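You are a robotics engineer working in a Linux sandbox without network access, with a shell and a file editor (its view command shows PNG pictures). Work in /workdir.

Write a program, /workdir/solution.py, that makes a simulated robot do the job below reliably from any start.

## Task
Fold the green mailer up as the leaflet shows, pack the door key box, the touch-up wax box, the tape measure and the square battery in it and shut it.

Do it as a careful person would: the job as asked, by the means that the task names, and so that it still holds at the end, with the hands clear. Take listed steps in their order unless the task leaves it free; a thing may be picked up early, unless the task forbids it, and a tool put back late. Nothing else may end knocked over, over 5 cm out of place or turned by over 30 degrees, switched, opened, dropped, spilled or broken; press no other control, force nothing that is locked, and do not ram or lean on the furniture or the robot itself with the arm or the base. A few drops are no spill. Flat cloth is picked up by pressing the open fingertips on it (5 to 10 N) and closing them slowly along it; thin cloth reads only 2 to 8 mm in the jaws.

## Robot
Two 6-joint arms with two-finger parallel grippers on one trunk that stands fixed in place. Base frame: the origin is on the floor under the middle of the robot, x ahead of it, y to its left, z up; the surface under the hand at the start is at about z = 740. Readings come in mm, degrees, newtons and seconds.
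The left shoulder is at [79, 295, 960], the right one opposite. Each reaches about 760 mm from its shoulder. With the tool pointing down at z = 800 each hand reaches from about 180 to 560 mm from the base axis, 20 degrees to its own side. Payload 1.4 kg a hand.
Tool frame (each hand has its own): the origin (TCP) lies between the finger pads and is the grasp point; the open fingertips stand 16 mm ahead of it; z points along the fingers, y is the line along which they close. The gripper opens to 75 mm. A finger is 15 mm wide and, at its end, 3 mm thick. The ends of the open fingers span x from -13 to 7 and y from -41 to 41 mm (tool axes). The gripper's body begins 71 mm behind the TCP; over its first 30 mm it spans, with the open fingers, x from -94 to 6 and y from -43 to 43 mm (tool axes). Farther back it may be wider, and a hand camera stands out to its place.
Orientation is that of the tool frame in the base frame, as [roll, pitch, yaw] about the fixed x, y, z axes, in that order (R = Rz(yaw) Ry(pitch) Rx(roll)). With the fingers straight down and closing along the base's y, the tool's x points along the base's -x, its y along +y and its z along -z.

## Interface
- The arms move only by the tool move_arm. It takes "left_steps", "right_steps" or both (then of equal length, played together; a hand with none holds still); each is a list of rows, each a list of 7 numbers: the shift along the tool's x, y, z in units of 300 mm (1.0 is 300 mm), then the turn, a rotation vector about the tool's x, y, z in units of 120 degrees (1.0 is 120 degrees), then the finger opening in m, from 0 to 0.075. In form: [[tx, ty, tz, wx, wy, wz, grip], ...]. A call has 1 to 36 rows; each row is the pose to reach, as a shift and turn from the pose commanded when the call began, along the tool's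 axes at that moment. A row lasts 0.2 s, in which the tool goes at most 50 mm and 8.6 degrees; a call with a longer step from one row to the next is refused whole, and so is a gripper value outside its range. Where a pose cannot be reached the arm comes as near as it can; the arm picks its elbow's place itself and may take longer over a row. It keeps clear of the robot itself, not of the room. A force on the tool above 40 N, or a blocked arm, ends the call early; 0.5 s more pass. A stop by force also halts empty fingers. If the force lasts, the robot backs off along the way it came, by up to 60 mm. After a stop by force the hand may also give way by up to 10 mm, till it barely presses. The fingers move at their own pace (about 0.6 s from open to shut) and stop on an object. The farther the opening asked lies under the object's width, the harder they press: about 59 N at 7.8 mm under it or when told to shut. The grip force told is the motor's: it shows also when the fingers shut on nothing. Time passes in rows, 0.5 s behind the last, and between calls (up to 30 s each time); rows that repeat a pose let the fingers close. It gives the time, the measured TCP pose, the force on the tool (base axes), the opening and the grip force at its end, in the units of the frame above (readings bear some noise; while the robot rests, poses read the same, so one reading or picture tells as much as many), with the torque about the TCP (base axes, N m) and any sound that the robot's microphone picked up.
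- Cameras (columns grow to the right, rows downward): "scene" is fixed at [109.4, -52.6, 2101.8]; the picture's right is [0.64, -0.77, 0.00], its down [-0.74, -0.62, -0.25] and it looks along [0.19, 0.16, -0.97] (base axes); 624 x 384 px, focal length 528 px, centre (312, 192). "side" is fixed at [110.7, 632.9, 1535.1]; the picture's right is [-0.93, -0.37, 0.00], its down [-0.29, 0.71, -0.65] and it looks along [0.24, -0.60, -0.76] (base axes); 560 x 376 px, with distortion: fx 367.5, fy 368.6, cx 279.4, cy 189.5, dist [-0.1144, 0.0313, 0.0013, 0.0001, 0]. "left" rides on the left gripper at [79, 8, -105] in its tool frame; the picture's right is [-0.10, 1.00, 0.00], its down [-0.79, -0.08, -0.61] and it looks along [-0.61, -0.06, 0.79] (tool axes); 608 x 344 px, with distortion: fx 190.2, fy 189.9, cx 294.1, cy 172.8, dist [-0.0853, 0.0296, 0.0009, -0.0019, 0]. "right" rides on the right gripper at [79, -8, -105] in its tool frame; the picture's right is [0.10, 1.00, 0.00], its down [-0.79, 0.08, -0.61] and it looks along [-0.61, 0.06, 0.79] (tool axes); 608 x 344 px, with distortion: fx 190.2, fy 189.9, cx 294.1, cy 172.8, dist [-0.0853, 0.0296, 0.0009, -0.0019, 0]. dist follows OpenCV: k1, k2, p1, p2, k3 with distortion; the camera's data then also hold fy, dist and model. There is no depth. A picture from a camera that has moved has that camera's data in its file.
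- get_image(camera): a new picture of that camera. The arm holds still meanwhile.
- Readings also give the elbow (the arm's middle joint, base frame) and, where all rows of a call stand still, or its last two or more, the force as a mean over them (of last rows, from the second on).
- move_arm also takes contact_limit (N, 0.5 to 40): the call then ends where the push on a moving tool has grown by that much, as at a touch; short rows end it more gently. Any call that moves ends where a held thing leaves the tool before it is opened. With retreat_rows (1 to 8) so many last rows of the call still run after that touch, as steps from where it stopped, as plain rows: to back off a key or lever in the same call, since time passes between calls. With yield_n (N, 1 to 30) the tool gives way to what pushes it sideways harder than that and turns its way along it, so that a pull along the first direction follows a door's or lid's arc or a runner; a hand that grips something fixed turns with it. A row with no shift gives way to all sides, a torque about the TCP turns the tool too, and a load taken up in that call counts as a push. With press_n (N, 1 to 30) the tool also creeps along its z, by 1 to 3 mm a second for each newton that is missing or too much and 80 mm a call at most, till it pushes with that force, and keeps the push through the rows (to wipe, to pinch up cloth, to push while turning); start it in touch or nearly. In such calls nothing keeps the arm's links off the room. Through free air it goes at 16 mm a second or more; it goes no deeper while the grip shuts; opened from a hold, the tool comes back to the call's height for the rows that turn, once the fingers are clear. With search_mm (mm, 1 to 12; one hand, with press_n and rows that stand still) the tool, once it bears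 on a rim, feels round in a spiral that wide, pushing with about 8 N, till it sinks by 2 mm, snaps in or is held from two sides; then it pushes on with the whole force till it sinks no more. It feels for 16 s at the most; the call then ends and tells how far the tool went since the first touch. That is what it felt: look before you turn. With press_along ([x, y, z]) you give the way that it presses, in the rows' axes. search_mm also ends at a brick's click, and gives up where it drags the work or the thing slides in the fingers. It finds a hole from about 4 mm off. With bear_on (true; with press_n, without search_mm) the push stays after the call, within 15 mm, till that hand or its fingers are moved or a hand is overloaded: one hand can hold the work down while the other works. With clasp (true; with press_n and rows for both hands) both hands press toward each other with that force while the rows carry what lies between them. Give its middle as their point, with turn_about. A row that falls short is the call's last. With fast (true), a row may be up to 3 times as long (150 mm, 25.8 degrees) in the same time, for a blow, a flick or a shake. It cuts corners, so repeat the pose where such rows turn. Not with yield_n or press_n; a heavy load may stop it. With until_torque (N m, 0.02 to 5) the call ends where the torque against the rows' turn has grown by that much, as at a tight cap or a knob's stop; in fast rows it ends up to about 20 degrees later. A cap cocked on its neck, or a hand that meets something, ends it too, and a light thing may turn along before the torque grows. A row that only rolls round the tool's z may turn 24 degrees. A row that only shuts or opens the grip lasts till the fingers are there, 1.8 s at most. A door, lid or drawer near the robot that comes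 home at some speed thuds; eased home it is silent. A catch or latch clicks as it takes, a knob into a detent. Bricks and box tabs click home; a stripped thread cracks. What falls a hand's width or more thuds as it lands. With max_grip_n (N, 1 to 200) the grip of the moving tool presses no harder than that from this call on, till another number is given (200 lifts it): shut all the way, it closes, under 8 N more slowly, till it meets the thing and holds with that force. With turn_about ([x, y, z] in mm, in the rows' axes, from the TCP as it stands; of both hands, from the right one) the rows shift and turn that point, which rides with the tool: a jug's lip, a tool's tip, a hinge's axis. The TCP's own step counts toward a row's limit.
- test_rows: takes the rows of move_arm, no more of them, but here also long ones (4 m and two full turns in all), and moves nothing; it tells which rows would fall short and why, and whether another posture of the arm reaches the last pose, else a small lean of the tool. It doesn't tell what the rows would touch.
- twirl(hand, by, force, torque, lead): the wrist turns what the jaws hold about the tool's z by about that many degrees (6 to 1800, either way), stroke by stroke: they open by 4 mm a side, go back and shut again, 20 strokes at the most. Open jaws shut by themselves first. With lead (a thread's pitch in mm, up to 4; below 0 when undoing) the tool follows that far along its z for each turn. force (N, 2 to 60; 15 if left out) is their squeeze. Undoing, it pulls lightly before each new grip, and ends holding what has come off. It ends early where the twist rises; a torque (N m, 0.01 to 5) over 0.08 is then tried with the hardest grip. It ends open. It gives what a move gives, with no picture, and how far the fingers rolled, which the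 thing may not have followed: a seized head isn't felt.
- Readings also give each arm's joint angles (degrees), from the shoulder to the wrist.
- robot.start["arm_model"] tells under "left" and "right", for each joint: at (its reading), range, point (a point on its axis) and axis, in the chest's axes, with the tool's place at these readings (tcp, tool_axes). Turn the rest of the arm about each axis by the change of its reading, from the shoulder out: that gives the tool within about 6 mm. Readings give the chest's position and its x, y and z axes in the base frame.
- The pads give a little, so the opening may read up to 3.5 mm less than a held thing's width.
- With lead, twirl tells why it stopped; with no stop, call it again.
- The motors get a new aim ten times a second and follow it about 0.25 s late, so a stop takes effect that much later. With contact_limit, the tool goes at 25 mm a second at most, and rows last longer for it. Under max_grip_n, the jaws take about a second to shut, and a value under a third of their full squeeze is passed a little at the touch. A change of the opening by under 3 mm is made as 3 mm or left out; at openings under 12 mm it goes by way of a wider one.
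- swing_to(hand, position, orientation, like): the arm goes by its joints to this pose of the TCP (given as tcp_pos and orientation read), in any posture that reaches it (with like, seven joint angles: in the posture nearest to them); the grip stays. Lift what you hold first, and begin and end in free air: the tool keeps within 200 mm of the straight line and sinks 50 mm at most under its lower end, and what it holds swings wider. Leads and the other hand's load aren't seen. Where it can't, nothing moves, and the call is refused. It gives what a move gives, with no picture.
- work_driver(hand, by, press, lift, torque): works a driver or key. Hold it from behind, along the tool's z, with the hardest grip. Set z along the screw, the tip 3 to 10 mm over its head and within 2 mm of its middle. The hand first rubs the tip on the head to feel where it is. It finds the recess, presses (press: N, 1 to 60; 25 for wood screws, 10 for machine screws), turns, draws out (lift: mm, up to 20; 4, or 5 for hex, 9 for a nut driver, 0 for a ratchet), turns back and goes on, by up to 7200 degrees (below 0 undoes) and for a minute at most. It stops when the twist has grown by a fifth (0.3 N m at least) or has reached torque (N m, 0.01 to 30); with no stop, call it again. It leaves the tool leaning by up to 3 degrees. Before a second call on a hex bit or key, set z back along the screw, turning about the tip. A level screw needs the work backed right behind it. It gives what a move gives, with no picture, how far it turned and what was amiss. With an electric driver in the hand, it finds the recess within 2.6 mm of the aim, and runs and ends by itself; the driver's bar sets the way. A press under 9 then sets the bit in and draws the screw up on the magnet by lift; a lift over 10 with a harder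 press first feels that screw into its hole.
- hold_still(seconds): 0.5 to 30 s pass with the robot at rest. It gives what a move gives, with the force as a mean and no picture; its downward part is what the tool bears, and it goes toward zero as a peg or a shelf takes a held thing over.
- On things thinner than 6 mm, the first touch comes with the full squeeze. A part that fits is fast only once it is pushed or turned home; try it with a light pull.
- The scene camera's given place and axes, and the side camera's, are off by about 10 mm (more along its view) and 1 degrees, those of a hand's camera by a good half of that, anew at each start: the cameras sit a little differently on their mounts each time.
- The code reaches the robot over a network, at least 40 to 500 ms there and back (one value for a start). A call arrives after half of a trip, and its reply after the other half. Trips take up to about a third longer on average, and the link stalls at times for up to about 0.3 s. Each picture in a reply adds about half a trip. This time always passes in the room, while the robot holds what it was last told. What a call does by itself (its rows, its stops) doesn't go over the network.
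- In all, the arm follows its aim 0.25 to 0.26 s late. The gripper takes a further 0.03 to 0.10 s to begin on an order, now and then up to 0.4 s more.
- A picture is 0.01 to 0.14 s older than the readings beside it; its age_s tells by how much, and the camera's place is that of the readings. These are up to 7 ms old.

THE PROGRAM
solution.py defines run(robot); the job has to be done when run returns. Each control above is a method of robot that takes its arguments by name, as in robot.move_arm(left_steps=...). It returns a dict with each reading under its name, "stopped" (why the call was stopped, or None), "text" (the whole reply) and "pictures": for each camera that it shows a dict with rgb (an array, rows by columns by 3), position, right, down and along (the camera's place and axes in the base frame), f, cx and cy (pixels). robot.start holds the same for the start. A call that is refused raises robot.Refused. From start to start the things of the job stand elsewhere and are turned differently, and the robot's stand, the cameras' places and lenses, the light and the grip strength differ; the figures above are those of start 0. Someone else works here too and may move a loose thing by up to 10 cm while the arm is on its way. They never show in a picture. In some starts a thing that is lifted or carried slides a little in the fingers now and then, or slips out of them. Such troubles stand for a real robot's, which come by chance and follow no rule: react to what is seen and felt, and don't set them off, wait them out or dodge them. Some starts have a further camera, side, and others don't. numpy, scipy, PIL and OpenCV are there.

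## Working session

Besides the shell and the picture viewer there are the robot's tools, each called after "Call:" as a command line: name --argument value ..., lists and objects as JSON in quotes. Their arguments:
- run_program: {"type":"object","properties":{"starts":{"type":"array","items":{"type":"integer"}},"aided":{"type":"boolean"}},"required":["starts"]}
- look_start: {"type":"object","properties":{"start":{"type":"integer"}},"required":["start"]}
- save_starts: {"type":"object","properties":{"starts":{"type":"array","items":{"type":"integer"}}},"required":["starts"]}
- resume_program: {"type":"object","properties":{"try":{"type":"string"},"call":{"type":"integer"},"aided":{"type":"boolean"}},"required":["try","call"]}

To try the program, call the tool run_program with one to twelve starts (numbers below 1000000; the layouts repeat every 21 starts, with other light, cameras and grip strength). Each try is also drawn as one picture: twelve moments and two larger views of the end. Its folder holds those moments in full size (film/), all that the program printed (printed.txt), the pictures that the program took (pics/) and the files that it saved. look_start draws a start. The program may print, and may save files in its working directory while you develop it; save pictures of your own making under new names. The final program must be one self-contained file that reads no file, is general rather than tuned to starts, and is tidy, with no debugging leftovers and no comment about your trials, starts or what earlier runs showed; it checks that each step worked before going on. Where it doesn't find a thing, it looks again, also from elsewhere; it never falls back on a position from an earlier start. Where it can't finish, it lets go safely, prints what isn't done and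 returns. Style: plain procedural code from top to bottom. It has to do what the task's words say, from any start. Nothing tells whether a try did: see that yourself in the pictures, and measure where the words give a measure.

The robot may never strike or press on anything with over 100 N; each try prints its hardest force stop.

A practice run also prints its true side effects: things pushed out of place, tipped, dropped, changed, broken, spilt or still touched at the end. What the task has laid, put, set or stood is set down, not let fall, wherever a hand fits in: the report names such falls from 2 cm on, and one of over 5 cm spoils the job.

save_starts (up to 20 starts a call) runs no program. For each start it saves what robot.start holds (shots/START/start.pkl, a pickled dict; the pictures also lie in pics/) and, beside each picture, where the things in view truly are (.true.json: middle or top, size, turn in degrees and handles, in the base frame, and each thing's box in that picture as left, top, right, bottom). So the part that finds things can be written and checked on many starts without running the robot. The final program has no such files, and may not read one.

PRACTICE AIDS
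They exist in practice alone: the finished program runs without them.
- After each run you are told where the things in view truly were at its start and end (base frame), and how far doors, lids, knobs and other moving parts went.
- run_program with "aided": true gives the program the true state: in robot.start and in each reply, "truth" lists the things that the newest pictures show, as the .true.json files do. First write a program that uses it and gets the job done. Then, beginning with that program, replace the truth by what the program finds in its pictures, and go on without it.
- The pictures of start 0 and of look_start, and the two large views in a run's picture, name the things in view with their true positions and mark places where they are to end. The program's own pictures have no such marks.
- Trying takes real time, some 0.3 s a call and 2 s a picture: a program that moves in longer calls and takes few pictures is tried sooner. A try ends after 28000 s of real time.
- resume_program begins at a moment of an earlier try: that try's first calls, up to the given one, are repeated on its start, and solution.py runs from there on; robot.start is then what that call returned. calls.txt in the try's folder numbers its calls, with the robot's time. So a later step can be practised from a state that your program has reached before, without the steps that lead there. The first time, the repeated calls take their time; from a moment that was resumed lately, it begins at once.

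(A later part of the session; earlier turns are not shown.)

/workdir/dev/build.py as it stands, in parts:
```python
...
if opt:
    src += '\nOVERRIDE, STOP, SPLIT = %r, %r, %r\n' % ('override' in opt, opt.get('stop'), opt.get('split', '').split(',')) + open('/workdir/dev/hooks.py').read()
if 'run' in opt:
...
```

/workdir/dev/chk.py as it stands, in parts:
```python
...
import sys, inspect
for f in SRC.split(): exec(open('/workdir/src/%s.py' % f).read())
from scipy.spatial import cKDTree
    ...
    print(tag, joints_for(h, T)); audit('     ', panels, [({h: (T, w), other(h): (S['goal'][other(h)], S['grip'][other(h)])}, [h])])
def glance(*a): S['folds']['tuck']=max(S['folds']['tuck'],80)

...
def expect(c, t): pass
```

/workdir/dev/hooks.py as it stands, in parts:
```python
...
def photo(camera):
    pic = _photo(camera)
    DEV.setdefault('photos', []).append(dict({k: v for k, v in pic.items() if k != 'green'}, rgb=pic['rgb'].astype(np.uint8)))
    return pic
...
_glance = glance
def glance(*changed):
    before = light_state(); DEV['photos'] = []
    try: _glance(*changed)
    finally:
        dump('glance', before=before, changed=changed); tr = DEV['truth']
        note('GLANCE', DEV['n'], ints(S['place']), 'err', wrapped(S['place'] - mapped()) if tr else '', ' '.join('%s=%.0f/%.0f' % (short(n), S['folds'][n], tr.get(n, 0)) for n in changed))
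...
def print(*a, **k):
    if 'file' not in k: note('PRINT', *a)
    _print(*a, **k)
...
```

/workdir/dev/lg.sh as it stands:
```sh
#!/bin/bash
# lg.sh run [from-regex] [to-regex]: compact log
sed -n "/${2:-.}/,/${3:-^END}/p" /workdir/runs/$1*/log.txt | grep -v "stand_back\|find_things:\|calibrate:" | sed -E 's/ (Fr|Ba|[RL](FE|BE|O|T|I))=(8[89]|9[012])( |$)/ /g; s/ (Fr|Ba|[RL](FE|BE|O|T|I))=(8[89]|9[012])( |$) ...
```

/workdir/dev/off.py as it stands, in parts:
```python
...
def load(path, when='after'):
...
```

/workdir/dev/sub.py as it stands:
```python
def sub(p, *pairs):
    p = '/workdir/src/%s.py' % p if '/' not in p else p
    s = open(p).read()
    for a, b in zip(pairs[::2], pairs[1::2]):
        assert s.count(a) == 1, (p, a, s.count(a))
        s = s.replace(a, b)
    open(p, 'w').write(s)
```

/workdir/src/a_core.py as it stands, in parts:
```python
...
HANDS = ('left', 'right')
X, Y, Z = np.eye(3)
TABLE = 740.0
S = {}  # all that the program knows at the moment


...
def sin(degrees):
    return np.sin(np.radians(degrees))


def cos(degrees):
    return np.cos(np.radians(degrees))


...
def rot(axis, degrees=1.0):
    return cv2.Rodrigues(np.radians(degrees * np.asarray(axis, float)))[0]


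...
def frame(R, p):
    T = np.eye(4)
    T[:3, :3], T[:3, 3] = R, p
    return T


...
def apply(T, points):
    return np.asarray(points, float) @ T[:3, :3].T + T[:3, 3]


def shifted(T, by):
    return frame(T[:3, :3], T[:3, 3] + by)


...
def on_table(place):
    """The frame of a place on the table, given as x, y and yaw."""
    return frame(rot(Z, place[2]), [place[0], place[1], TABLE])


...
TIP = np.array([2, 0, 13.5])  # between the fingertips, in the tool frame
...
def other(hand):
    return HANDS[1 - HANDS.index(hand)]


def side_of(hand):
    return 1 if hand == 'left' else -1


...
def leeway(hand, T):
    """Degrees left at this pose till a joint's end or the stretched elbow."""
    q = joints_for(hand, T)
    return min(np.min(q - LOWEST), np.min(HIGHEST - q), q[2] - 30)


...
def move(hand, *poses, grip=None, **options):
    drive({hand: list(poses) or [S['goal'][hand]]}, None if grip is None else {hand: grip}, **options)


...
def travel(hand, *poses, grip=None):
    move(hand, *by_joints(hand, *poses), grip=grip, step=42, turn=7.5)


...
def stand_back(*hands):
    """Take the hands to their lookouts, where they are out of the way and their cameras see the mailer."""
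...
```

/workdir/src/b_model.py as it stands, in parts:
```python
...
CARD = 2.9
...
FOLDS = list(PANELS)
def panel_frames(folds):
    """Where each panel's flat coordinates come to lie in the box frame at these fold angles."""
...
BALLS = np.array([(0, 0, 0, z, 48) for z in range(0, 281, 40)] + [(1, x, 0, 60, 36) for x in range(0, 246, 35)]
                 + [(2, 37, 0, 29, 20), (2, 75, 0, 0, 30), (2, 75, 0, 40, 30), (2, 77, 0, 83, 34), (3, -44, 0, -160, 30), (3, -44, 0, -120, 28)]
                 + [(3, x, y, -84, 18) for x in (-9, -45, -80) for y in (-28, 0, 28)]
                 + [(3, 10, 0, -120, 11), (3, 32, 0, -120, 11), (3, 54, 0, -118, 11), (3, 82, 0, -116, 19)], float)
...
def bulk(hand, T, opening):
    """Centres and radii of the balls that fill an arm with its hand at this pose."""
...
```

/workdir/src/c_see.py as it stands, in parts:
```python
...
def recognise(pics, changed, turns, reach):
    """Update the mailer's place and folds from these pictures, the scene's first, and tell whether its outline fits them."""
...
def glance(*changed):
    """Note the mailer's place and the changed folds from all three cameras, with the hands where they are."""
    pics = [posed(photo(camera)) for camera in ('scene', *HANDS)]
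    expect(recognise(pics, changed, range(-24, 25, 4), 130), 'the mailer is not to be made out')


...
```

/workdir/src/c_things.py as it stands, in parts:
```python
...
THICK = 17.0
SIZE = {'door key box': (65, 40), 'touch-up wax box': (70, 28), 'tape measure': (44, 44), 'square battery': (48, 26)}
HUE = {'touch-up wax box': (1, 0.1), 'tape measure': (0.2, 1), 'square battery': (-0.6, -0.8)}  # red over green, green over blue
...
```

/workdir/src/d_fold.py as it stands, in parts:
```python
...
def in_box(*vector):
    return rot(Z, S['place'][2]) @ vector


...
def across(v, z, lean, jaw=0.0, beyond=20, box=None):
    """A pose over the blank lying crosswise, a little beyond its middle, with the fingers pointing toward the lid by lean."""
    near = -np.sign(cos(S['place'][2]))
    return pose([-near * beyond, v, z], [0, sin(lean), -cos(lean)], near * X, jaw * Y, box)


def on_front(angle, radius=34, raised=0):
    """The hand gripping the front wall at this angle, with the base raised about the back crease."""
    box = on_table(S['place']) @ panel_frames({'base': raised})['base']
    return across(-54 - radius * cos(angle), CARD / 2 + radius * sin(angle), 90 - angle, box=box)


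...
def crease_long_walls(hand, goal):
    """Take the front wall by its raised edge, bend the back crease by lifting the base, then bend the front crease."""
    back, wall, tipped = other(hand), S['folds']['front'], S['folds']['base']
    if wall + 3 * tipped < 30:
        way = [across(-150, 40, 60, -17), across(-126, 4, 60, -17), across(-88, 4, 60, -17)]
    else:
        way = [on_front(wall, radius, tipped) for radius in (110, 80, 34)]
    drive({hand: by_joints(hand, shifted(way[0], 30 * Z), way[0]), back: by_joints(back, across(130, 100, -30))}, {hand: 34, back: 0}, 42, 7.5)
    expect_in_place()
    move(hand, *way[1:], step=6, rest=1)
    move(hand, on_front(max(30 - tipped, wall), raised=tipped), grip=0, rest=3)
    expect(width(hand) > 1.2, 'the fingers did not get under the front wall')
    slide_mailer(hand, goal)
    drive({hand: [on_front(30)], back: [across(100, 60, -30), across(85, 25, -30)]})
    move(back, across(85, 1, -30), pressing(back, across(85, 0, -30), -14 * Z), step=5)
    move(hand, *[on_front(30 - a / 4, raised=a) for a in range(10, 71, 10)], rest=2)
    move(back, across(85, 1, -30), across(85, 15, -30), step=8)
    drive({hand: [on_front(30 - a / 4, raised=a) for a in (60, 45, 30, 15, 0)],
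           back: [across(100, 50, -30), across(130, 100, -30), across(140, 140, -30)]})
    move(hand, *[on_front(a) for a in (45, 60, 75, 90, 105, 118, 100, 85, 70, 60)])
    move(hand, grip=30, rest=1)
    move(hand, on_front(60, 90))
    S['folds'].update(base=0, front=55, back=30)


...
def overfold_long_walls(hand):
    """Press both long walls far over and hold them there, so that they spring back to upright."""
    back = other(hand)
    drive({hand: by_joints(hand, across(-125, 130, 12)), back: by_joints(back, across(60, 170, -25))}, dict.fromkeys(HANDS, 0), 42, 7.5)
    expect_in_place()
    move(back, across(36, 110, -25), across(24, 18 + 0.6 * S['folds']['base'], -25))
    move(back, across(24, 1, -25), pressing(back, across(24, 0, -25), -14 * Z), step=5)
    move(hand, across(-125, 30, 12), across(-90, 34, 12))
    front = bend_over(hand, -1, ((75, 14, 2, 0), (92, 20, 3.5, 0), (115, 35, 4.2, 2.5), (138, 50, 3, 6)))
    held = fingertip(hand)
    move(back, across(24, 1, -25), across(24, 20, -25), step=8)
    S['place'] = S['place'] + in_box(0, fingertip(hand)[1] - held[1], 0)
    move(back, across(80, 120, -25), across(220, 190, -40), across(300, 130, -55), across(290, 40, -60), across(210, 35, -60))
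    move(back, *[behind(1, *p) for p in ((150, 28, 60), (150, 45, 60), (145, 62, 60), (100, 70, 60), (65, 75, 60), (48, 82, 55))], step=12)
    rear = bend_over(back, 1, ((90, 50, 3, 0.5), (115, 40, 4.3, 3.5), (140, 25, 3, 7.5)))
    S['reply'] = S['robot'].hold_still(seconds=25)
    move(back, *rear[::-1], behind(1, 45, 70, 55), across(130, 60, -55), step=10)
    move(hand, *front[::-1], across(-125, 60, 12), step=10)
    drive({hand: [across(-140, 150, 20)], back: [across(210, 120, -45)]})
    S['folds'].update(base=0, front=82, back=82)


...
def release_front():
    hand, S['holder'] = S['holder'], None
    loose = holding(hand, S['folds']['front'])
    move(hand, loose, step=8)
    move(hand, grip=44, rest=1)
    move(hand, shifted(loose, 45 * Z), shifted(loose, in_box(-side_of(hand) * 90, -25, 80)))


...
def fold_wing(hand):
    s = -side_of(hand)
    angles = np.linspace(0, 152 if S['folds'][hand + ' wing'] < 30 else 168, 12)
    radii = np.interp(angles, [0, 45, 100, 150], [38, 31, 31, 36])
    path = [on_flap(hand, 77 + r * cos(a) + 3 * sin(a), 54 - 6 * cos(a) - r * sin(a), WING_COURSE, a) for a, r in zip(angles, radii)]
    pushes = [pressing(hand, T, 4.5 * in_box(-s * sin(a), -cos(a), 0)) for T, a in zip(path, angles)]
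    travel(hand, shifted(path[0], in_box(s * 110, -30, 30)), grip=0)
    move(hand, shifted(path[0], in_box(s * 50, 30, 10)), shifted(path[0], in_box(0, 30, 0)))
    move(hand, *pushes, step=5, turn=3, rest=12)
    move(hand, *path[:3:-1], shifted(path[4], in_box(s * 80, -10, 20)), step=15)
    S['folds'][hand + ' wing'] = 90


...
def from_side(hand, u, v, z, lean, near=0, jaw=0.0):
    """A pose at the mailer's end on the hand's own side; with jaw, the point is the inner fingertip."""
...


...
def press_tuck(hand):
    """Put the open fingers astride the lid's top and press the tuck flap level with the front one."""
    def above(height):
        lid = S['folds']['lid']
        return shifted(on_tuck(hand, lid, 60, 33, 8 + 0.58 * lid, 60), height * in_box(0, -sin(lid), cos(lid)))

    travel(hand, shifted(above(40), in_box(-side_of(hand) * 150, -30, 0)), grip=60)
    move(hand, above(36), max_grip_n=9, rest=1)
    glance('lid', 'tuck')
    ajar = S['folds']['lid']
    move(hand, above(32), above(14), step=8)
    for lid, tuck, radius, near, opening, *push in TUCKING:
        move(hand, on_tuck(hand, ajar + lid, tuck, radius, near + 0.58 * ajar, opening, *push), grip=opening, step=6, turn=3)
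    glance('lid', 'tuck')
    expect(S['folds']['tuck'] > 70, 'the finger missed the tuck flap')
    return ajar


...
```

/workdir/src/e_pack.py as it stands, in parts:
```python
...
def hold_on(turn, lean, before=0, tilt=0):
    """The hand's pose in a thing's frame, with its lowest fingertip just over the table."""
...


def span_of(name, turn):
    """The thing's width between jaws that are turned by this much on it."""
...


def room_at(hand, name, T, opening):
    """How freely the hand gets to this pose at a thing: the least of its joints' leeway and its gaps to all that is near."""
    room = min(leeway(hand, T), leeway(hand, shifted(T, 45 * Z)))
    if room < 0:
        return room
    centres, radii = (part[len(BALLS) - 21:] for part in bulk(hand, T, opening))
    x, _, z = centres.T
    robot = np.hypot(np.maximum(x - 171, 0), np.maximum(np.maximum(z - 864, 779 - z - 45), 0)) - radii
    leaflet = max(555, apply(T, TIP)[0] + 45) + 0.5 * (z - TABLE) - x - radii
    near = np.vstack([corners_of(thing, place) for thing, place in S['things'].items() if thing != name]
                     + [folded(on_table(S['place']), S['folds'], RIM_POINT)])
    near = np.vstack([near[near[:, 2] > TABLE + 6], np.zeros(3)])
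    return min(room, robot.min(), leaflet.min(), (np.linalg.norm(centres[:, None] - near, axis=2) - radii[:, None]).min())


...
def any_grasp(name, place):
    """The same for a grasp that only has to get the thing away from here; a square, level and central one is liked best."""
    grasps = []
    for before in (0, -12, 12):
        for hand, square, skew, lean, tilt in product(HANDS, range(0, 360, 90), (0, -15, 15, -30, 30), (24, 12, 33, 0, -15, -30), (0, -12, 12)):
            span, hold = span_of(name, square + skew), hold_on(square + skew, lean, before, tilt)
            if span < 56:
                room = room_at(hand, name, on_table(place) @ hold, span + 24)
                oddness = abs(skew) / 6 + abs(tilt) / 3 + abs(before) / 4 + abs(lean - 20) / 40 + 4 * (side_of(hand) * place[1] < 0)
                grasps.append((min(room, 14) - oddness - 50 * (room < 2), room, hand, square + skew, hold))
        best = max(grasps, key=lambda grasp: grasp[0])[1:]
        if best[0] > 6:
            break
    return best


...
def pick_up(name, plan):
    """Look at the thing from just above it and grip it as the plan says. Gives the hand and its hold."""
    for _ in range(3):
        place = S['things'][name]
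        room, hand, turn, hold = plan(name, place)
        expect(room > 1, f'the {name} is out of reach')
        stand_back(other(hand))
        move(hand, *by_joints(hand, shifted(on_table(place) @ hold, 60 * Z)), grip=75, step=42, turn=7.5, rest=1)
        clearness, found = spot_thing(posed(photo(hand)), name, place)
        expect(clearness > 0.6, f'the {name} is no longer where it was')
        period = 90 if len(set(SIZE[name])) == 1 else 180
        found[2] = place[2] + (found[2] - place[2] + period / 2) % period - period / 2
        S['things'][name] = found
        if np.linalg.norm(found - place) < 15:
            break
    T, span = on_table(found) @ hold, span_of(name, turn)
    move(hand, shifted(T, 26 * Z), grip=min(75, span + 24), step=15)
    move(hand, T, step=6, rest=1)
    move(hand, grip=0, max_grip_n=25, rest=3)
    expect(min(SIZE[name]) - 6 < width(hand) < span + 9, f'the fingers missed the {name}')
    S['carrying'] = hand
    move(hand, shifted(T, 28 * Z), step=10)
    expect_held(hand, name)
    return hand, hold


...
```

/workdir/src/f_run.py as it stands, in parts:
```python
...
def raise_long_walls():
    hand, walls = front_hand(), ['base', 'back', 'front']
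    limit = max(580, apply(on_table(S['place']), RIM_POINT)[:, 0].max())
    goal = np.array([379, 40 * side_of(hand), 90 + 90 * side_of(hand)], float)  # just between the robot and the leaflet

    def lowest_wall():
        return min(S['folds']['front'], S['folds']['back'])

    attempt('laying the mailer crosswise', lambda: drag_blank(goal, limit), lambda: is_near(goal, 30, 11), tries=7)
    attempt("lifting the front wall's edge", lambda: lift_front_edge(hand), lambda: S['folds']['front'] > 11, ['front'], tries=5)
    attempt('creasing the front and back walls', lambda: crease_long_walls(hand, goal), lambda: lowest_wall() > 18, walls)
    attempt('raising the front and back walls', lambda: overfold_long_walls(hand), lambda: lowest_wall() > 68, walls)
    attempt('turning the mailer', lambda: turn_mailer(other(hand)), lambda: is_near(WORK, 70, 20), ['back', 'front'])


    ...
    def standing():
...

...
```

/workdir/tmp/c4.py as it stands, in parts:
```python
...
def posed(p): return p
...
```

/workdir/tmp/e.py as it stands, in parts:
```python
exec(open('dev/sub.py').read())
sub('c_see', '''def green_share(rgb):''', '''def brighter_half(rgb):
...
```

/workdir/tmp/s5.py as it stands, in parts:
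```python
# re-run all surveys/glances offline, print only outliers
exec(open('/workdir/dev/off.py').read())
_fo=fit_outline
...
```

View /workdir/tmp/m.png

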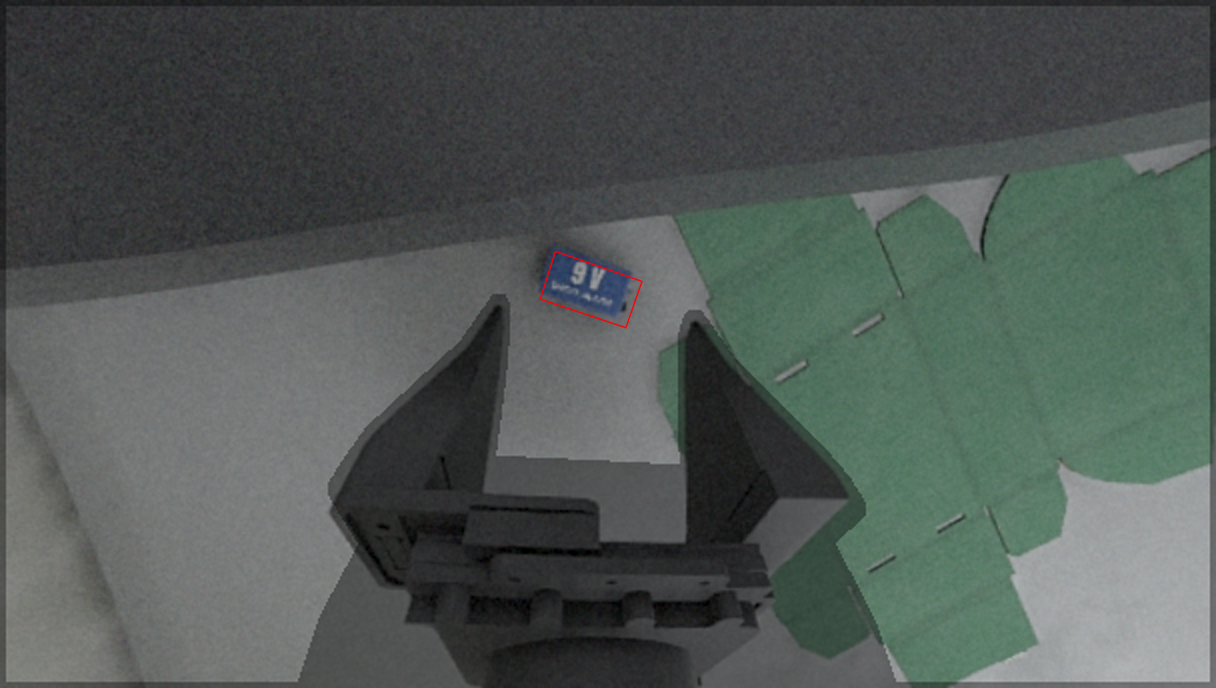

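```bash
cd /workdir; cat > tmp/g1.py <<'E'
exec(open('/workdir/dev/off.py').read())
d=load('/workdir/runs/049_start20/spot_0079.pkl')
for pl in ([181.7,-114.7,63.3],[171.3,-120,48.4]):
    pl=np.array(pl); name='square battery'
    gs=[]
    for before in (0,-5):
        for hand, square, skew, lean, tilt in product(HANDS, range(0, 360, 90), (0, -15, 15, -30, 30), (24, 12, 33, 0, -15, -30,-38,-45), (0, -12, 12,-25,25)):
            span, hold = span_of(name, square + skew), hold_on(square + skew, lean, before, tilt)
            if span<56:
                T=on_table(pl)@hold
                c,r=(p[len(BALLS)-21:] for p in bulk(hand,T,span+24)); x,_,z=c.T
                rob=np.hypot(np.maximum(x - 171, 0), np.maximum(np.maximum(z - 864, 779 - z - 45), 0)) - r
                rob0=np.hypot(np.maximum(x - 171, 0), np.maximum(np.maximum(z - 864, 779 - z), 0)) - r
                gs.append((min(rob.min(),leeway(hand,T)),hand,square,skew,lean,tilt,before,span,leeway(hand,T),int(rob.argmin()),rob0.min(),int(rob0.argmin())))
    gs.sort(key=lambda g:-g[0])
    for g in gs[:10]: print(['%.1f'%x if isinstance(x,float) else x for x in g])
    gs.sort(key=lambda g:-min(g[10],g[8]))
    print()
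    for g in gs[:10]: print(['%.1f'%x if isinstance(x,float) else x for x in g])
    print()
print(len(BALLS))
E
python3 tmp/g1.py
```

```text
['6.6', 'right', 270, 15, -45, -25, -5, '53.6', '15.8', 27, '6.6', 27]
['6.2', 'left', 270, 15, -38, -25, -5, '53.6', '16.6', 27, '6.2', 27]
['6.2', 'right', 270, 15, -38, -25, -5, '53.6', '19.8', 27, '6.2', 27]
['6.0', 'right', 270, 15, -45, 25, -5, '53.6', '41.2', 27, '21.0', 21]
['5.9', 'right', 270, 15, -45, -12, -5, '53.6', '24.8', 27, '11.4', 27]
['5.6', 'left', 270, 15, -30, -25, -5, '53.6', '32.9', 27, '5.6', 27]
['5.6', 'right', 270, 15, -30, -25, -5, '53.6', '24.1', 27, '5.6', 27]
['5.5', 'right', 270, 15, -45, 12, -5, '53.6', '37.5', 27, '24.6', 21]
['5.5', 'right', 270, 15, -45, 0, -5, '53.6', '32.5', 27, '23.0', 27]
['5.4', 'right', 270, 15, -38, 25, -5, '53.6', '49.6', 27, '18.2', 20]

['5.5', 'right', 270, 15, -45, 12, -5, '53.6', '37.5', 27, '24.6', 21]
['5.5', 'right', 270, 15, -45, 0, -5, '53.6', '32.5', 27, '23.0', 27]
['5.0', 'right', 270, 15, -38, 12, -5, '53.6', '45.5', 27, '22.3', 28]
['5.0', 'right', 270, 15, -38, 0, -5, '53.6', '39.3', 27, '21.0', 28]
['6.0', 'right', 270, 15, -45, 25, -5, '53.6', '41.2', 27, '21.0', 21]
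['0.6', 'right', 270, 15, -45, 12, 0, '53.6', '38.5', 27, '20.2', 21]
['0.6', 'right', 270, 15, -45, 0, 0, '53.6', '33.5', 27, '19.6', 28]
['4.3', 'right', 270, 15, -30, 12, -5, '53.6', '47.7', 27, '19.0', 28]
['0.1', 'right', 270, 15, -38, 12, 0, '53.6', '46.5', 27, '18.5', 28]
['5.4', 'right', 270, 15, -38, 25, -5, '53.6', '49.6', 27, '18.2', 20]

['-5.8', 'right', 0, -30, -45, 25, -5, '37.5', '22.7', 21, '-4.2', 21]
['-6.2', 'right', 0, -30, -38, 25, -5, '37.5', '31.3', 21, '-4.7', 21]
['-6.7', 'right', 0, -30, -30, 25, -5, '37.5', '41.3', 21, '-5.0', 21]
['-6.8', 'left', 0, -30, -45, 12, -5, '37.5', '9.8', 21, '7.0', 22]
['-6.8', 'right', 0, -30, -45, 12, -5, '37.5', '22.5', 21, '7.0', 22]
['-6.8', 'left', 0, -30, -45, -25, -5, '37.5', '38.0', 21, '12.1', 27]
['-6.8', 'right', 0, -30, -45, -25, -5, '37.5', '8.9', 21, '12.1', 27]
['-7.0', 'left', 0, -15, -30, 25, 0, '30.8', '11.4', 21, '-6.2', 22]
['-7.0', 'left', 0, -15, -38, 25, 0, '30.8', '14.0', 21, '-5.0', 22]
['-7.0', 'left', 0, -15, -45, 12, 0, '30.8', '31.9', 21, '-3.3', 22]

['-7.0', 'left', 0, -30, -45, -12, -5, '37.5', '42.2', 21, '14.1', 22]
['-7.0', 'right', 0, -30, -45, -12, -5, '37.5', '15.6', 21, '14.1', 22]
['-7.0', 'left', 0, -30, -45, 0, -5, '37.5', '28.7', 21, '13.3', 22]
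['-7.0', 'right', 0, -30, -45, 0, -5, '37.5', '20.5', 21, '13.3', 22]
['-6.8', 'left', 0, -30, -45, -25, -5, '37.5', '38.0', 21, '12.1', 27]
['-7.0', 'left', 0, -30, -38, -25, -5, '37.5', '44.5', 21, '11.5', 27]
['-7.0', 'right', 0, -30, -38, -25, -5, '37.5', '14.5', 21, '11.5', 27]
['-7.0', 'left', 0, -30, -45, -12, 0, '37.5', '42.1', 21, '11.4', 22]
['-7.0', 'right', 0, -30, -45, -12, 0, '37.5', '16.6', 21, '11.4', 22]
['-7.0', 'left', 0, -30, -38, -12, -5, '37.5', '48.5', 21, '11.1', 22]

35
```

```bash
cd /workdir; cp -r src tmp/src_049
python3 - <<'E'
exec(open('dev/sub.py').read())
sub('d_fold', '''def on_front(angle, radius=34, raised=0):
    """The hand gripping the front wall at this angle, with the base raised about the back crease."""
    box = on_table(S['place']) @ panel_frames({'base': raised})['base']
    return across(-54 - radius * cos(angle), CARD / 2 + radius * sin(angle), 90 - angle, box=box)
''', '''def on_front(angle, radius=34, raised=0, skew=30):
    """The hand gripping the front wall askew at this angle, with the base raised about the back crease."""
    box = on_table(S['place']) @ panel_frames({'base': raised})['base']
    T = across(-54 - radius * cos(angle), CARD / 2 + radius * sin(angle), 90 - angle, box=box)
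    return T @ frame(rot(Y, -skew), TIP - rot(Y, -skew) @ TIP)
''',
'''[on_front(wall, radius, tipped) for radius in (110, 80, 34)]''', '''[on_front(wall, radius, tipped, 0) for radius in (110, 80, 34)]''',
'''    move(hand, on_front(max(30 - tipped, wall), raised=tipped), grip=0, rest=3)
''', '''    move(hand, on_front(max(30 - tipped, wall), raised=tipped))
    move(hand, grip=0, rest=3)
''',
'''    move(hand, *[on_front(a) for a in (45, 60, 75, 90, 105, 118, 100, 85, 70, 60)])
    move(hand, grip=30, rest=1)
    move(hand, on_front(60, 90))
    S['folds'].update(base=0, front=55, back=30)
''', '''    move(hand, *[on_front(a) for a in range(42, 139, 12)], rest=15)
    move(hand, *[on_front(a) for a in range(126, 77, -12)])
    move(hand, grip=30, rest=1)
    move(hand, on_front(78, 90))
    S['folds'].update(base=0, front=72, back=30)
''',
'''across(220, 190, -40), across(300, 130, -55), across(290, 40, -60), across(210, 35, -60))''',
'''across(220, 190, -28), across(278, 120, -34), across(275, 55, -42), across(245, 35, -52), across(205, 35, -60))''',
'''shifted(path[0], in_box(s * 110, -30, 30)), grip=0)''', '''shifted(path[0], in_box(s * 75, -30, 30)), grip=0)''',
'''shifted(path[4], in_box(s * 80, -10, 20)), step=15)''', '''shifted(path[4], in_box(s * 70, -10, 20)), step=15)''')
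E
cat > tmp/c1.py <<'E'
SRC='a_core b_model d_fold'
exec(open('/workdir/dev/chk.py').read())
def st(f,*a):
    print(f.__name__,*a); f(*a)
def back(): stand_back(*[h for h in HANDS if h!=S['holder']])
for h,yaw,y in (('right',0,-45),('left',180,45)):
    S['folds']=dict.fromkeys(FOLDS,0.); S['place']=np.array([360,y,yaw*1.])
    st(lift_front_edge,h); S['folds']['front']=16; st(crease_long_walls,h,np.array([379,y,yaw*1.])); back(); st(overfold_long_walls,h); back(); st(turn_mailer,other(h)); back()
if len(sys.argv)>1: sys.exit()
st(take_front,'right',83); st(fold_ear,'left','back'); st(fold_ear,'left','front'); back(); release_front(); back()
st(take_front,'left',83); st(fold_ear,'right','back'); st(fold_ear,'right','front'); back(); S['folds']['back']=68
travel('right',from_side('right',200,-5,110,50))
for f in right_back_wall,get_under_flap,crease_wall_top,right_back_wall,roll_side_wall,seat_side_wall,press_side_wall: st(f,'right')
back(); release_front(); back(); st(take_front,'right',90); travel('left',from_side('left',200,-5,110,50))
for f in get_under_flap,crease_wall_top,roll_side_wall,seat_side_wall,press_side_wall: st(f,'left')
back(); st(crease_tuck,'left'); back(); st(fold_wing,'left'); back(); release_front(); back(); st(take_front,'left',90); st(fold_wing,'right'); back(); release_front(); back(); st(shut_lid,'right'); back()
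print(S['time'])
E
python3 tmp/c1.py
```

```text
lift_front_edge right
crease_long_walls right [379. -45.   0.]
   crease_long_walls:112 (14 rows): pair 3
   crease_long_walls:113 (8 rows): pair 2
overfold_long_walls right
turn_mailer left
   turn_mailer:169 (4 rows): R wall 7
   turn_mailer:170 (9 rows): L J6 2
   turn_mailer:171 (3 rows): L J6 -16
   turn_mailer:173 (3 rows): L J6 -6
lift_front_edge left
crease_long_walls left [379.  45. 180.]
   crease_long_walls:112 (14 rows): pair 1
   crease_long_walls:113 (8 rows): pair 3
overfold_long_walls left
turn_mailer right
   turn_mailer:170 (9 rows): R J6 2
   turn_mailer:171 (3 rows): R J6 -16
   turn_mailer:173 (3 rows): R J6 -6
take_front right 83
fold_ear left back
fold_ear left front
take_front left 83
fold_ear right back
fold_ear right front
right_back_wall right
   right_back_wall:264 (7 rows): R body~leaf 8
   right_back_wall:267 (5 rows): R body~leaf 8
get_under_flap right
crease_wall_top right
   crease_wall_top:284 (17 rows): R body~table 1
right_back_wall right
   right_back_wall:264 (7 rows): R body~leaf 8
   right_back_wall:267 (5 rows): R body~leaf 8
roll_side_wall right
seat_side_wall right
   seat_side_wall:305 (2 rows): pair 19
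   seat_side_wall:305 (2 rows): pair 20
press_side_wall right
   press_side_wall:316 (6 rows): R body~table -3
take_front right 90
get_under_flap left
crease_wall_top left
   crease_wall_top:284 (17 rows): L body~table 1
roll_side_wall left
seat_side_wall left
   seat_side_wall:305 (2 rows): pair 7
   seat_side_wall:306 (4 rows): pair 14
   seat_side_wall:305 (2 rows): pair 8
   seat_side_wall:306 (4 rows): pair 12
   seat_side_wall:305 (2 rows): pair 8
   seat_side_wall:306 (4 rows): pair 13
   seat_side_wall:305 (2 rows): pair 8
   seat_side_wall:306 (4 rows): pair 13
press_side_wall left
   press_side_wall:316 (6 rows): L body~table -3
crease_tuck left
   crease_tuck:344 (17 rows): L J3 3
   crease_tuck:345 (8 rows): L J3 3
fold_wing left
take_front left 90
fold_wing right
shut_lid right
853.9999999999997
```

```bash
cd /workdir; sed 's#/workdir/src/#/workdir/tmp/src_049/#' dev/chk.py > tmp/chk_old.py; sed 's#/workdir/dev/chk.py#/workdir/tmp/chk_old.py#' tmp/c1.py > tmp/c1_old.py; python3 tmp/c1_old.py 1; sed -n 100,116p src/d_fold.py; sed -n 160,175p src/d_fold.py;  W=170 dev/lg.sh 049_start8 "ATTEMPT creas" "ATTEMPT turning the left"
```

```text
lift_front_edge right
crease_long_walls right [379. -45.   0.]
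overfold_long_walls right
turn_mailer left
   turn_mailer:166 (4 rows): R wall 7
   turn_mailer:167 (9 rows): L J6 2
   turn_mailer:168 (3 rows): L J6 -16
   turn_mailer:170 (3 rows): L J6 -6
lift_front_edge left
crease_long_walls left [379.  45. 180.]
overfold_long_walls left
   overfold_long_walls:141 (13 rows): R wall -6
turn_mailer right
   turn_mailer:167 (9 rows): R J6 2
   turn_mailer:168 (3 rows): R J6 -16
   turn_mailer:170 (3 rows): R J6 -6
    expect_in_place()
    move(hand, *way[1:], step=6, rest=1)
    move(hand, on_front(max(30 - tipped, wall), raised=tipped))
    move(hand, grip=0, rest=3)
    expect(width(hand) > 1.2, 'the fingers did not get under the front wall')
    slide_mailer(hand, goal)
    drive({hand: [on_front(30)], back: [across(100, 60, -30), across(85, 25, -30)]})
    move(back, across(85, 1, -30), pressing(back, across(85, 0, -30), -14 * Z), step=5)
    move(hand, *[on_front(30 - a / 4, raised=a) for a in range(10, 71, 10)], rest=2)
    move(back, across(85, 1, -30), across(85, 15, -30), step=8)
    drive({hand: [on_front(30 - a / 4, raised=a) for a in (60, 45, 30, 15, 0)],
           back: [across(100, 50, -30), across(130, 100, -30), across(140, 140, -30)]})
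    move(hand, *[on_front(a) for a in range(42, 139, 12)], rest=15)
    move(hand, *[on_front(a) for a in range(126, 77, -12)])
    move(hand, grip=30, rest=1)
    move(hand, on_front(78, 90))
    S['folds'].update(base=0, front=72, back=30)
    return pose([s * u, -out, z], [-s * sin(lean), 0, -cos(lean)], s * X, box=box)


def holding(hand, wall):
    return over_front(hand, 44, 38, 36, wall)


def turn_mailer(hand):
    wall = S['folds']['front']
    travel(other(hand), upright(other(hand), [350, -380 * side_of(hand), 900], 0))
    travel(hand, across(100, 250, -25), across(0, 245, -25), across(-45, 170, -12, beyond=-10), grip=60)
    move(hand, over_front(hand, 30, 80, 15, wall, 5))
    expect_in_place()
    move(hand, over_front(hand, 30, 34, 15, wall, 5), step=10)
    move(hand, over_front(hand, 30, 34, 15, wall), grip=0, rest=3)
    expect(width(hand) > 1.2, 'the fingers missed the front wall')
ATTEMPT creasing the front and back walls call 130 t238
131 t244 crease_long_walls:7 l(-16,-143,54) w34 F(1,0,4) r(-19,129,99) w0 F(1,0,2) box(353,40,-170) Fr=15
133 t248 crease_long_walls:9 l(-17,-80,19) w34 F(-1,-3,3) box(353,36,-170) Fr=15
134 t250 crease_long_walls:10 l(-19,-83,20) w3 F(3,2,3) box(354,34,-170) Fr=28
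135 t252 slide_mailer:5 l(-61,-74,24) w3 F(5,0,3) box(383,36,-179)^4/3 Fr=26
136 t254 crease_long_walls:13 l(-21,-83,22) w3 F(2,0,3) r(-16,87,22) w0 F(6,3,2) box(383,36,-179)^3/2 Fr=27
137 t258 crease_long_walls:14 r(-19,87,1) w0 F(0,1,18) box(383,36,-179) Fr=27
138 t262 crease_long_walls:15 l(-23,6,135) w3 F(7,-8,-1) box(383,7,-179)^49/63 Fr=21 Ba=62
139 t265 crease_long_walls:16 r(-19,85,11) w0 F(-3,0,-4) box(381,1,-179)^51/58 Fr=26 Ba=54 Li=4
140 t269 crease_long_walls:17 l(-20,-83,21) w3 F(3,1,3) r(-18,141,137) w0 F(2,0,-3) box(380,35,-180) Fr=27 Ba=27
141 t276 crease_long_walls:19 l(-17,-75,34) w3 F(0,0,4) box(378,42,-180) Fr=60 Ba=27
142 t277 crease_long_walls:20 l(-18,-71,32) w30 F(6,-1,2) box(380,40,-180) Fr=55 Ba=26
143 t279 crease_long_walls:21 l(-23,-101,76) w30 F(1,0,-4) box(380,40,-180) Fr=55 Ba=26
SURVEY 147 (378,39,179) err [-1.5 -1.3 -0.7] Fr=60/55 Ba=25/26 cpu 2.7
ATTEMPT raising the front and back walls call 147 t281
148 t288 overfold_long_walls:3 l(-18,-124,129) w0 F(-1,0,2) r(-16,59,170) w0 F(7,5,-2) box(380,40,-180) Fr=55 Ba=26
150 t290 overfold_long_walls:5 l(-18,-124,128) w0 F(-1,0,2) r(-16,27,17) w0 F(-1,1,3) box(380,40,-180) Fr=55 Ba=26
151 t295 overfold_long_walls:6 l(-18,-124,128) w0 F(-1,0,1) r(-16,27,1) w0 F(0,2,19) box(380,40,-180) Fr=55 Ba=26
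152 t297 overfold_long_walls:7 l(-15,-92,35) w0 F(6,-3,1) r(-16,27,1) w0 F(0,1,20) box(380,40,-180) Fr=55 Ba=26
153 t302 bend_over:3 l(-14,-31,26) w0 F(1,-4,7) r(-16,27,1) w0 F(1,1,19) box(380,40,-180) Fr=136 Ba=26
154 t305 overfold_long_walls:10 l(-15,-27,28) w0 F(0,-3,6) r(-17,25,14) w0 F(-1,0,-3) box(380,34,178) Fr=132 Ba=26
155 t311 overfold_long_walls:12 l(-15,-30,27) w0 F(0,-2,7) r(-13,212,29) w0 F(-6,3,-4) box(380,33,178) Fr=132 Ba=26
156 t316 overfold_long_walls:13 l(-15,-31,26) w0 F(0,-3,5) r(-18,69,56) w0 F(7,6,6) box(380,35,178) Fr=135 Ba=76
157 t320 bend_over:3 l(-15,-31,26) w0 F(1,-2,5) r(-19,14,38) w0 F(6,6,9) box(380,35,178) Fr=135 Ba=138 LBE=-4
159 t350 overfold_long_walls:16 l(-15,-31,26) w0 F(0,-2,6) r(-20,130,55) w0 F(-1,-1,-4) box(380,35,178) Fr=136 Ba=82
160 t354 overfold_long_walls:17 l(-17,-127,57) w0 F(-6,1,-2) r(-20,130,56) w0 F(-1,-1,-4) box(378,5,178) Fr=80 Ba=78
161 t355 overfold_long_walls:18 l(-24,-141,148) w0 F(0,1,-3) r(-23,209,119) w0 F(1,0,-2) box(378,5,178) Fr=80 Ba=78
SURVEY 165 (379,4,178) err [ 0.6 -0.8 -0.1] Fr=83/80 Ba=80/78 cpu 2.9
ATTEMPT turning the mailer call 165 t358
166 t364 turn_mailer:2 l(44,-374,158) w75 F(-7,-1,0) box(378,5,178) Fr=80 Ba=78
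167 t368 turn_mailer:3 r(13,-47,170) w60 F(3,4,0) box(378,5,178) Fr=80 Ba=78
168 t369 turn_mailer:4 r(33,-68,77) w60 F(3,8,0) box(378,5,178) Fr=80 Ba=78
170 t372 turn_mailer:6 r(31,-62,34) w60 F(1,0,2) box(378,5,178) Fr=80 Ba=78
171 t373 turn_mailer:7 r(30,-62,34) w2 F(-4,-8,0) box(378,6,179) Fr=82 Ba=78
172 t380 slide_mailer:5 r(38,34,34) w2 F(-3,-5,0) box(398,-1,-90) Fr=83 Ba=76
173 t382 turn_mailer:10 r(30,-61,32) w50 F(-4,4,-3) box(397,-1,-89) Fr=80 Ba=76
174 t383 turn_mailer:11 r(29,-63,97) w50 F(1,1,-3) box(397,-1,-89) Fr=80 Ba=76
SURVEY 178 (398,-3,-90) err [ 0.8 -1.6 -0.7] Fr=84 Ba=76 cpu 1.8
ATTEMPT turning the left ears in call 178 t389
```

```bash
cd /workdir; python3 - <<'E'
exec(open('dev/sub.py').read())
sub('d_fold', '''def on_front(angle, radius=34, raised=0, skew=30):
    """The hand gripping the front wall askew at this angle, with the base raised about the back crease."""''',
'''def on_front(angle, radius=34, raised=0, skew=0):
    """The hand gripping the front wall at this angle, with the base raised about the back crease; askew it can turn farther."""''',
'''[on_front(wall, radius, tipped, 0) for radius in (110, 80, 34)]''', '''[on_front(wall, radius, tipped) for radius in (110, 80, 34)]''',
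'''    move(hand, on_front(max(30 - tipped, wall), raised=tipped))
    move(hand, grip=0, rest=3)
''', '''    move(hand, on_front(max(30 - tipped, wall), raised=tipped), grip=0, rest=3)
''',
'''    move(hand, *[on_front(a) for a in range(42, 139, 12)], rest=15)
    move(hand, *[on_front(a) for a in range(126, 77, -12)])
    move(hand, grip=30, rest=1)
    move(hand, on_front(78, 90))
''', '''    move(hand, grip=16, rest=1)
    move(hand, on_front(36, skew=30))
    move(hand, grip=0, rest=3)
    move(hand, *[on_front(a, skew=30) for a in range(42, 139, 12)], rest=15)
    move(hand, *[on_front(a, skew=30) for a in range(126, 77, -12)])
    move(hand, grip=30, rest=1)
    move(hand, on_front(78, 90, skew=30))
''',
'''[350, -380 * side_of(hand), 900]''', '''[350, -365 * side_of(hand), 900]''')
E
python3 tmp/c1.py 1; for s in 15 1 4 12 7 9; do grep -h -A8 "ATTEMPT turning the mailer" runs/049_start$s/log.txt | grep "turn_mailer:[67]" | cut -c1-150; done
```

```text
lift_front_edge right
crease_long_walls right [379. -45.   0.]
   crease_long_walls:114 (14 rows): pair 2
   crease_long_walls:115 (8 rows): pair 2
overfold_long_walls right
turn_mailer left
   turn_mailer:172 (9 rows): L J6 2
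   turn_mailer:173 (3 rows): L J6 -16
   turn_mailer:175 (3 rows): L J6 -6
lift_front_edge left
crease_long_walls left [379.  45. 180.]
   crease_long_walls:114 (14 rows): pair 1
   crease_long_walls:115 (8 rows): pair 3
overfold_long_walls left
turn_mailer right
   turn_mailer:172 (9 rows): R J6 2
   turn_mailer:173 (3 rows): R J6 -16
   turn_mailer:175 (3 rows): R J6 -6
  254 t518 turn_mailer:6 r(32,-60,34) w60 F(1,-1,1) box(390,-27,-179) Fr=82 Ba=77
  255 t520 turn_mailer:7 r(32,-58,33) w2 F(-4,-5,0) box(390,-27,-179) Fr=85 Ba=77
  201 t424 turn_mailer:6 l(-31,-60,34) w60 F(-1,0,3) box(377,20,8) Fr=82 Ba=79
  202 t426 turn_mailer:7 l(-30,-58,33) w2 F(5,-8,0) box(377,19,8) Fr=84 Ba=78
  212 t425 turn_mailer:6 l(-32,-65,28) w60 F(1,-2,2) box(374,20,1) Fr=75 Ba=82 LBE=-11
  213 t426 turn_mailer:7 l(-31,-57,30) w2 F(5,-8,-1) box(377,22,0)^5/3 Fr=72 Ba=82 LBE=-11
  215 t452 turn_mailer:6 l(-31,-60,34) w60 F(0,0,3) box(396,46,6) Fr=78 Ba=79
  216 t453 turn_mailer:7 l(-30,-56,34) w2 F(4,-7,0) box(398,38,5) Fr=86 Ba=77
  225 t514 turn_mailer:6 r(31,-62,34) w60 F(0,0,2) box(377,-28,176) Fr=82 Ba=78
  226 t516 turn_mailer:7 r(30,-59,31) w2 F(-3,-8,0) box(377,-27,176) Fr=84 Ba=78
```

```bash
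cd /workdir; python3 - <<'E'
exec(open('dev/sub.py').read())
sub('d_fold', '''back: [across(100, 50, -30), across(130, 100, -30), across(140, 140, -30)]})''', '''back: [across(100, 50, -30), across(130, 100, -30), across(190, 170, -30)]})''',
'''    glance('lid', 'tuck')
    ajar = S['folds']['lid']''', '''    expect(glance('lid', 'tuck'), 'the mailer is not to be made out')
    ajar = S['folds']['lid']''',
'''    glance('lid', 'tuck')
    expect(S['folds']['tuck'] > 70, 'the finger missed the tuck flap')''', '''    expect(not glance('lid', 'tuck') or S['folds']['tuck'] > 70, 'the finger missed the tuck flap')''')
sub('c_see', '''    """Note the mailer's place and the changed folds from all three cameras, with the hands where they are."""
    pics = [posed(photo(camera)) for camera in ('scene', *HANDS)]
    expect(recognise(pics, changed, range(-24, 25, 4), 130), 'the mailer is not to be made out')
''', '''    """Note the mailer's place and the changed folds with the hands where they are, and tell whether it could be made out."""
    return recognise([posed(photo(camera)) for camera in ('scene', *HANDS)], changed, range(-24, 25, 4), 130)
''')
sub('f_run', '''    def lowest_wall():
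        return min(S['folds']['front'], S['folds']['back'])
''', '''    def standing(front, back):
        return S['folds']['front'] > front and S['folds']['back'] > back
''', '''lambda: lowest_wall() > 18, walls)''', '''lambda: standing(40, 18), walls)''',
'''lambda: lowest_wall() > 68, walls)''', '''lambda: standing(55, 68), walls, tries=4)''', '''[379, 40 * side_of(hand),''', '''[379, 45 * side_of(hand),''')
sub('e_pack', '''def room_at(hand, name, T, opening):
    """How freely the hand gets to this pose at a thing: the least of its joints' leeway and its gaps to all that is near."""
    room = min(leeway(hand, T), leeway(hand, shifted(T, 45 * Z)))
    if room < 0:
        return room
    centres, radii = (part[len(BALLS) - 21:] for part in bulk(hand, T, opening))
    x, _, z = centres.T
    robot = np.hypot(np.maximum(x - 171, 0), np.maximum(np.maximum(z - 864, 779 - z - 45), 0)) - radii
    leaflet = max(555, apply(T, TIP)[0] + 45) + 0.5 * (z - TABLE) - x - radii
''', '''def lifted(T, by):
    """The pose so much higher, and drawn out from under the edge of the robot's plate."""
    return shifted(T, by * Z + np.clip(215 - apply(T, TIP)[0], 0, by) * X)


def room_at(hand, name, T, opening):
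    """How freely the hand gets to this pose at a thing: the least of its joints' leeway and its gaps to all that is near."""
    room = min(leeway(hand, T), leeway(hand, lifted(T, 45)))
    if room < 0:
        return room
    centres, radii = (part[len(BALLS) - 21:] for part in bulk(hand, T, opening))
    x, y, z = np.moveaxis([centres + (lifted(T, by) - T)[:3, 3] for by in (0, 26, 60)], -1, 0)
    plate = np.hypot(np.maximum(x - 171, 0), np.maximum(np.maximum(z - 864, 779 - z), 0)) - radii
    leaflet = max(555, apply(T, TIP)[0] + 45) + 0.5 * (z - TABLE) - x - radii
    wall = y - radii - min(WALL, apply(T, TIP)[1] - 60)
''', '''    return min(room, robot.min(), leaflet.min(), (np''', '''    return min(room, plate.min(), leaflet.min(), wall.min(), (np''',
'''    for before in (0, -12, 12):
        for hand, square, skew, lean, tilt in product(HANDS, range(0, 360, 90), (0, -15, 15, -30, 30), (24, 12, 33, 0, -15, -30), (0, -12, 12)):
            span, hold = span_of(name, square + skew), hold_on(square + skew, lean, before, tilt)
''', '''    for off_middle in (0, -0.2, 0.2):
        for hand, square, skew, lean, tilt in product(HANDS, range(0, 360, 90), (0, -15, 15, -30, 30), (24, 12, 33, 0, -18, -35), (0, -12, 12)):
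            span, hold = span_of(name, square + skew), hold_on(square + skew, lean, off_middle * SIZE[name][square // 90 % 2], tilt)
''', '''abs(before) / 4 + abs(lean''', '''15 * abs(off_middle) + abs(lean''',
'''shifted(on_table(place) @ hold, 60 * Z)), grip=75''', '''lifted(on_table(place) @ hold, 60)), grip=75''',
'''    move(hand, shifted(T, 26 * Z), grip=min(75, span + 24), step=15)''', '''    move(hand, lifted(T, 26), grip=min(75, span + 24), step=15)''',
'''    move(hand, shifted(T, 28 * Z), step=10)
    expect_held''', '''    move(hand, lifted(T, 28), step=10)
    expect_held''')
sub('a_core', '''TABLE = 740.0
''', '''TABLE = 740.0
WALL = -450.0  # the room's wall may stand this near on the right
''')
E
sed -i 's/^def glance(\*changed):\n    before/XX/' dev/hooks.py; python3 - <<'E'
s=open('/workdir/dev/hooks.py').read()
s=s.replace("    try: _glance(*changed)\n","    try: return _glance(*changed)\n")
open('/workdir/dev/hooks.py','w').write(s)
s=open('/workdir/dev/chk.py').read()
s=s.replace("def glance(*a): S['folds']['tuck']=max(S['folds']['tuck'],80)","def glance(*a): S['folds']['tuck']=max(S['folds']['tuck'],80); return True")
open('/workdir/dev/chk.py','w').write(s)
E
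python3 tmp/c1.py 1; cat tmp/c4.py tmp/c5.py; grep -n "search_poses" -A5 src/c_things.py | head -20
```

```text
lift_front_edge right
crease_long_walls right [379. -45.   0.]
   crease_long_walls:114 (14 rows): pair 18
   crease_long_walls:115 (8 rows): pair 18
overfold_long_walls right
turn_mailer left
   turn_mailer:172 (9 rows): L J6 2
   turn_mailer:173 (3 rows): L J6 -16
   turn_mailer:175 (3 rows): L J6 -6
lift_front_edge left
crease_long_walls left [379.  45. 180.]
overfold_long_walls left
turn_mailer right
   turn_mailer:172 (9 rows): R J6 2
   turn_mailer:173 (3 rows): R J6 -16
   turn_mailer:175 (3 rows): R J6 -6
SRC='a_core b_model c_see c_things d_fold e_pack f_run'
exec(open('/workdir/dev/chk.py').read())
import json,glob,time; SKIP=('leaf','item')
def items(s):
    out={}
    for f in glob.glob('/workdir/shots/%d/pics/*.true.json'%s):
        for t in json.load(open(f))['things']:
            if t['name'] in SIZE or t['name']=='green mailer': out[t['name']]=np.r_[t['centre'][:2],t['yaw']]
    return out
def photo(c): return None
def posed(p): return p
def spot_thing(pic,name,near=None): return 2,S['things'][name].copy()
CUR=[0]
def width(h): return CUR[0]
_pd=put_down
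def put_down(hand,name,T,gap):
    _pd(hand,name,T,gap); B=T@inv(LAST[3]); S['things'][name]=np.r_[B[:2,3],np.degrees(np.arctan2(B[1,0],B[0,0]))]
_ag=any_grasp
def any_grasp(n,p):
    global LAST
    LAST=_ag(n,p); CUR[0]=span_of(n,LAST[2])-1; R=rot(Z,-LAST[2])@LAST[3][:3,:3]
    print('  ',n,p,'room %.0f'%LAST[0],LAST[1],'turn',LAST[2],'lean %.0f tilt %.0f'%(np.degrees(np.arcsin(R[0,2])),np.degrees(np.arctan2(R[2,1],R[1,1]))),end=''); return LAST
if __name__=='__main__':
  for s in map(int,sys.argv[1:]):
    T=items(s); S['place']=T.pop('green mailer'); S['things']=T; print(s); t0=time.time()
    for name in sorted(SIZE, key=lambda name: -abs(S['things'][name][1])):
        if not is_aside(name):
            try: put_aside(name); stand_back(*HANDS); print(' ->',S['things'][name],is_aside(name))
            except RuntimeError as e: print('FAIL',e)
exec(open('/workdir/tmp/c4.py').read().split("if __name__")[0])
SKIP=()
S['place']=WORK.copy(); S['things']={}
for h in HANDS:
    for T in study_poses(h)+search_poses(h): one('study '+h,h,T,75,False)
S['folds'].update(front=88,back=89,**{h+' '+k:90 for h in HANDS for k in('outer','top','inner','front ear','back ear')})
S['things']={'door key box':np.array([440,348,0.]),'touch-up wax box':np.array([350,348,0.]),'tape measure':np.array([440,-348,0.]),'square battery':np.array([350,-348,90.])}
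ALWAYS=('pack','put_down','carry'); NEAR=4; SKIP=('item',)
put_down=_pd
for n in PACKING:
    print(n, packing_grasp(n,S['things'][n])[:3]); CUR[0]=span_of(n,PACKING[n][2])-1; pack(n); stand_back(*HANDS); S['things'][n]=np.r_[apply(on_table(S['place']),[*PACKING[n][:2],0])[:2],0]
72:def search_poses(hand):
73-    """Poses from which the hand's camera sees the inner, the outer and the nearest parts of its side of the table."""
74-    s = side_of(hand)
75-    sideways = aim(-Z, s * Y)
76-    return [upright(hand, [370, 50 * s, 925], 10), frame(sideways, [390, 420 * s, 930]), frame(sideways, [390, 220 * s, 960])]
77-
--
92:        for T in search_poses(hand):
93-            missing = [name for name in names if name not in S['things']]
94-            if missing:
95-                travel(hand, T, grip=75)
96-                move(hand)
97-                note_things([posed(photo('scene')), posed(photo(hand))], missing)
```

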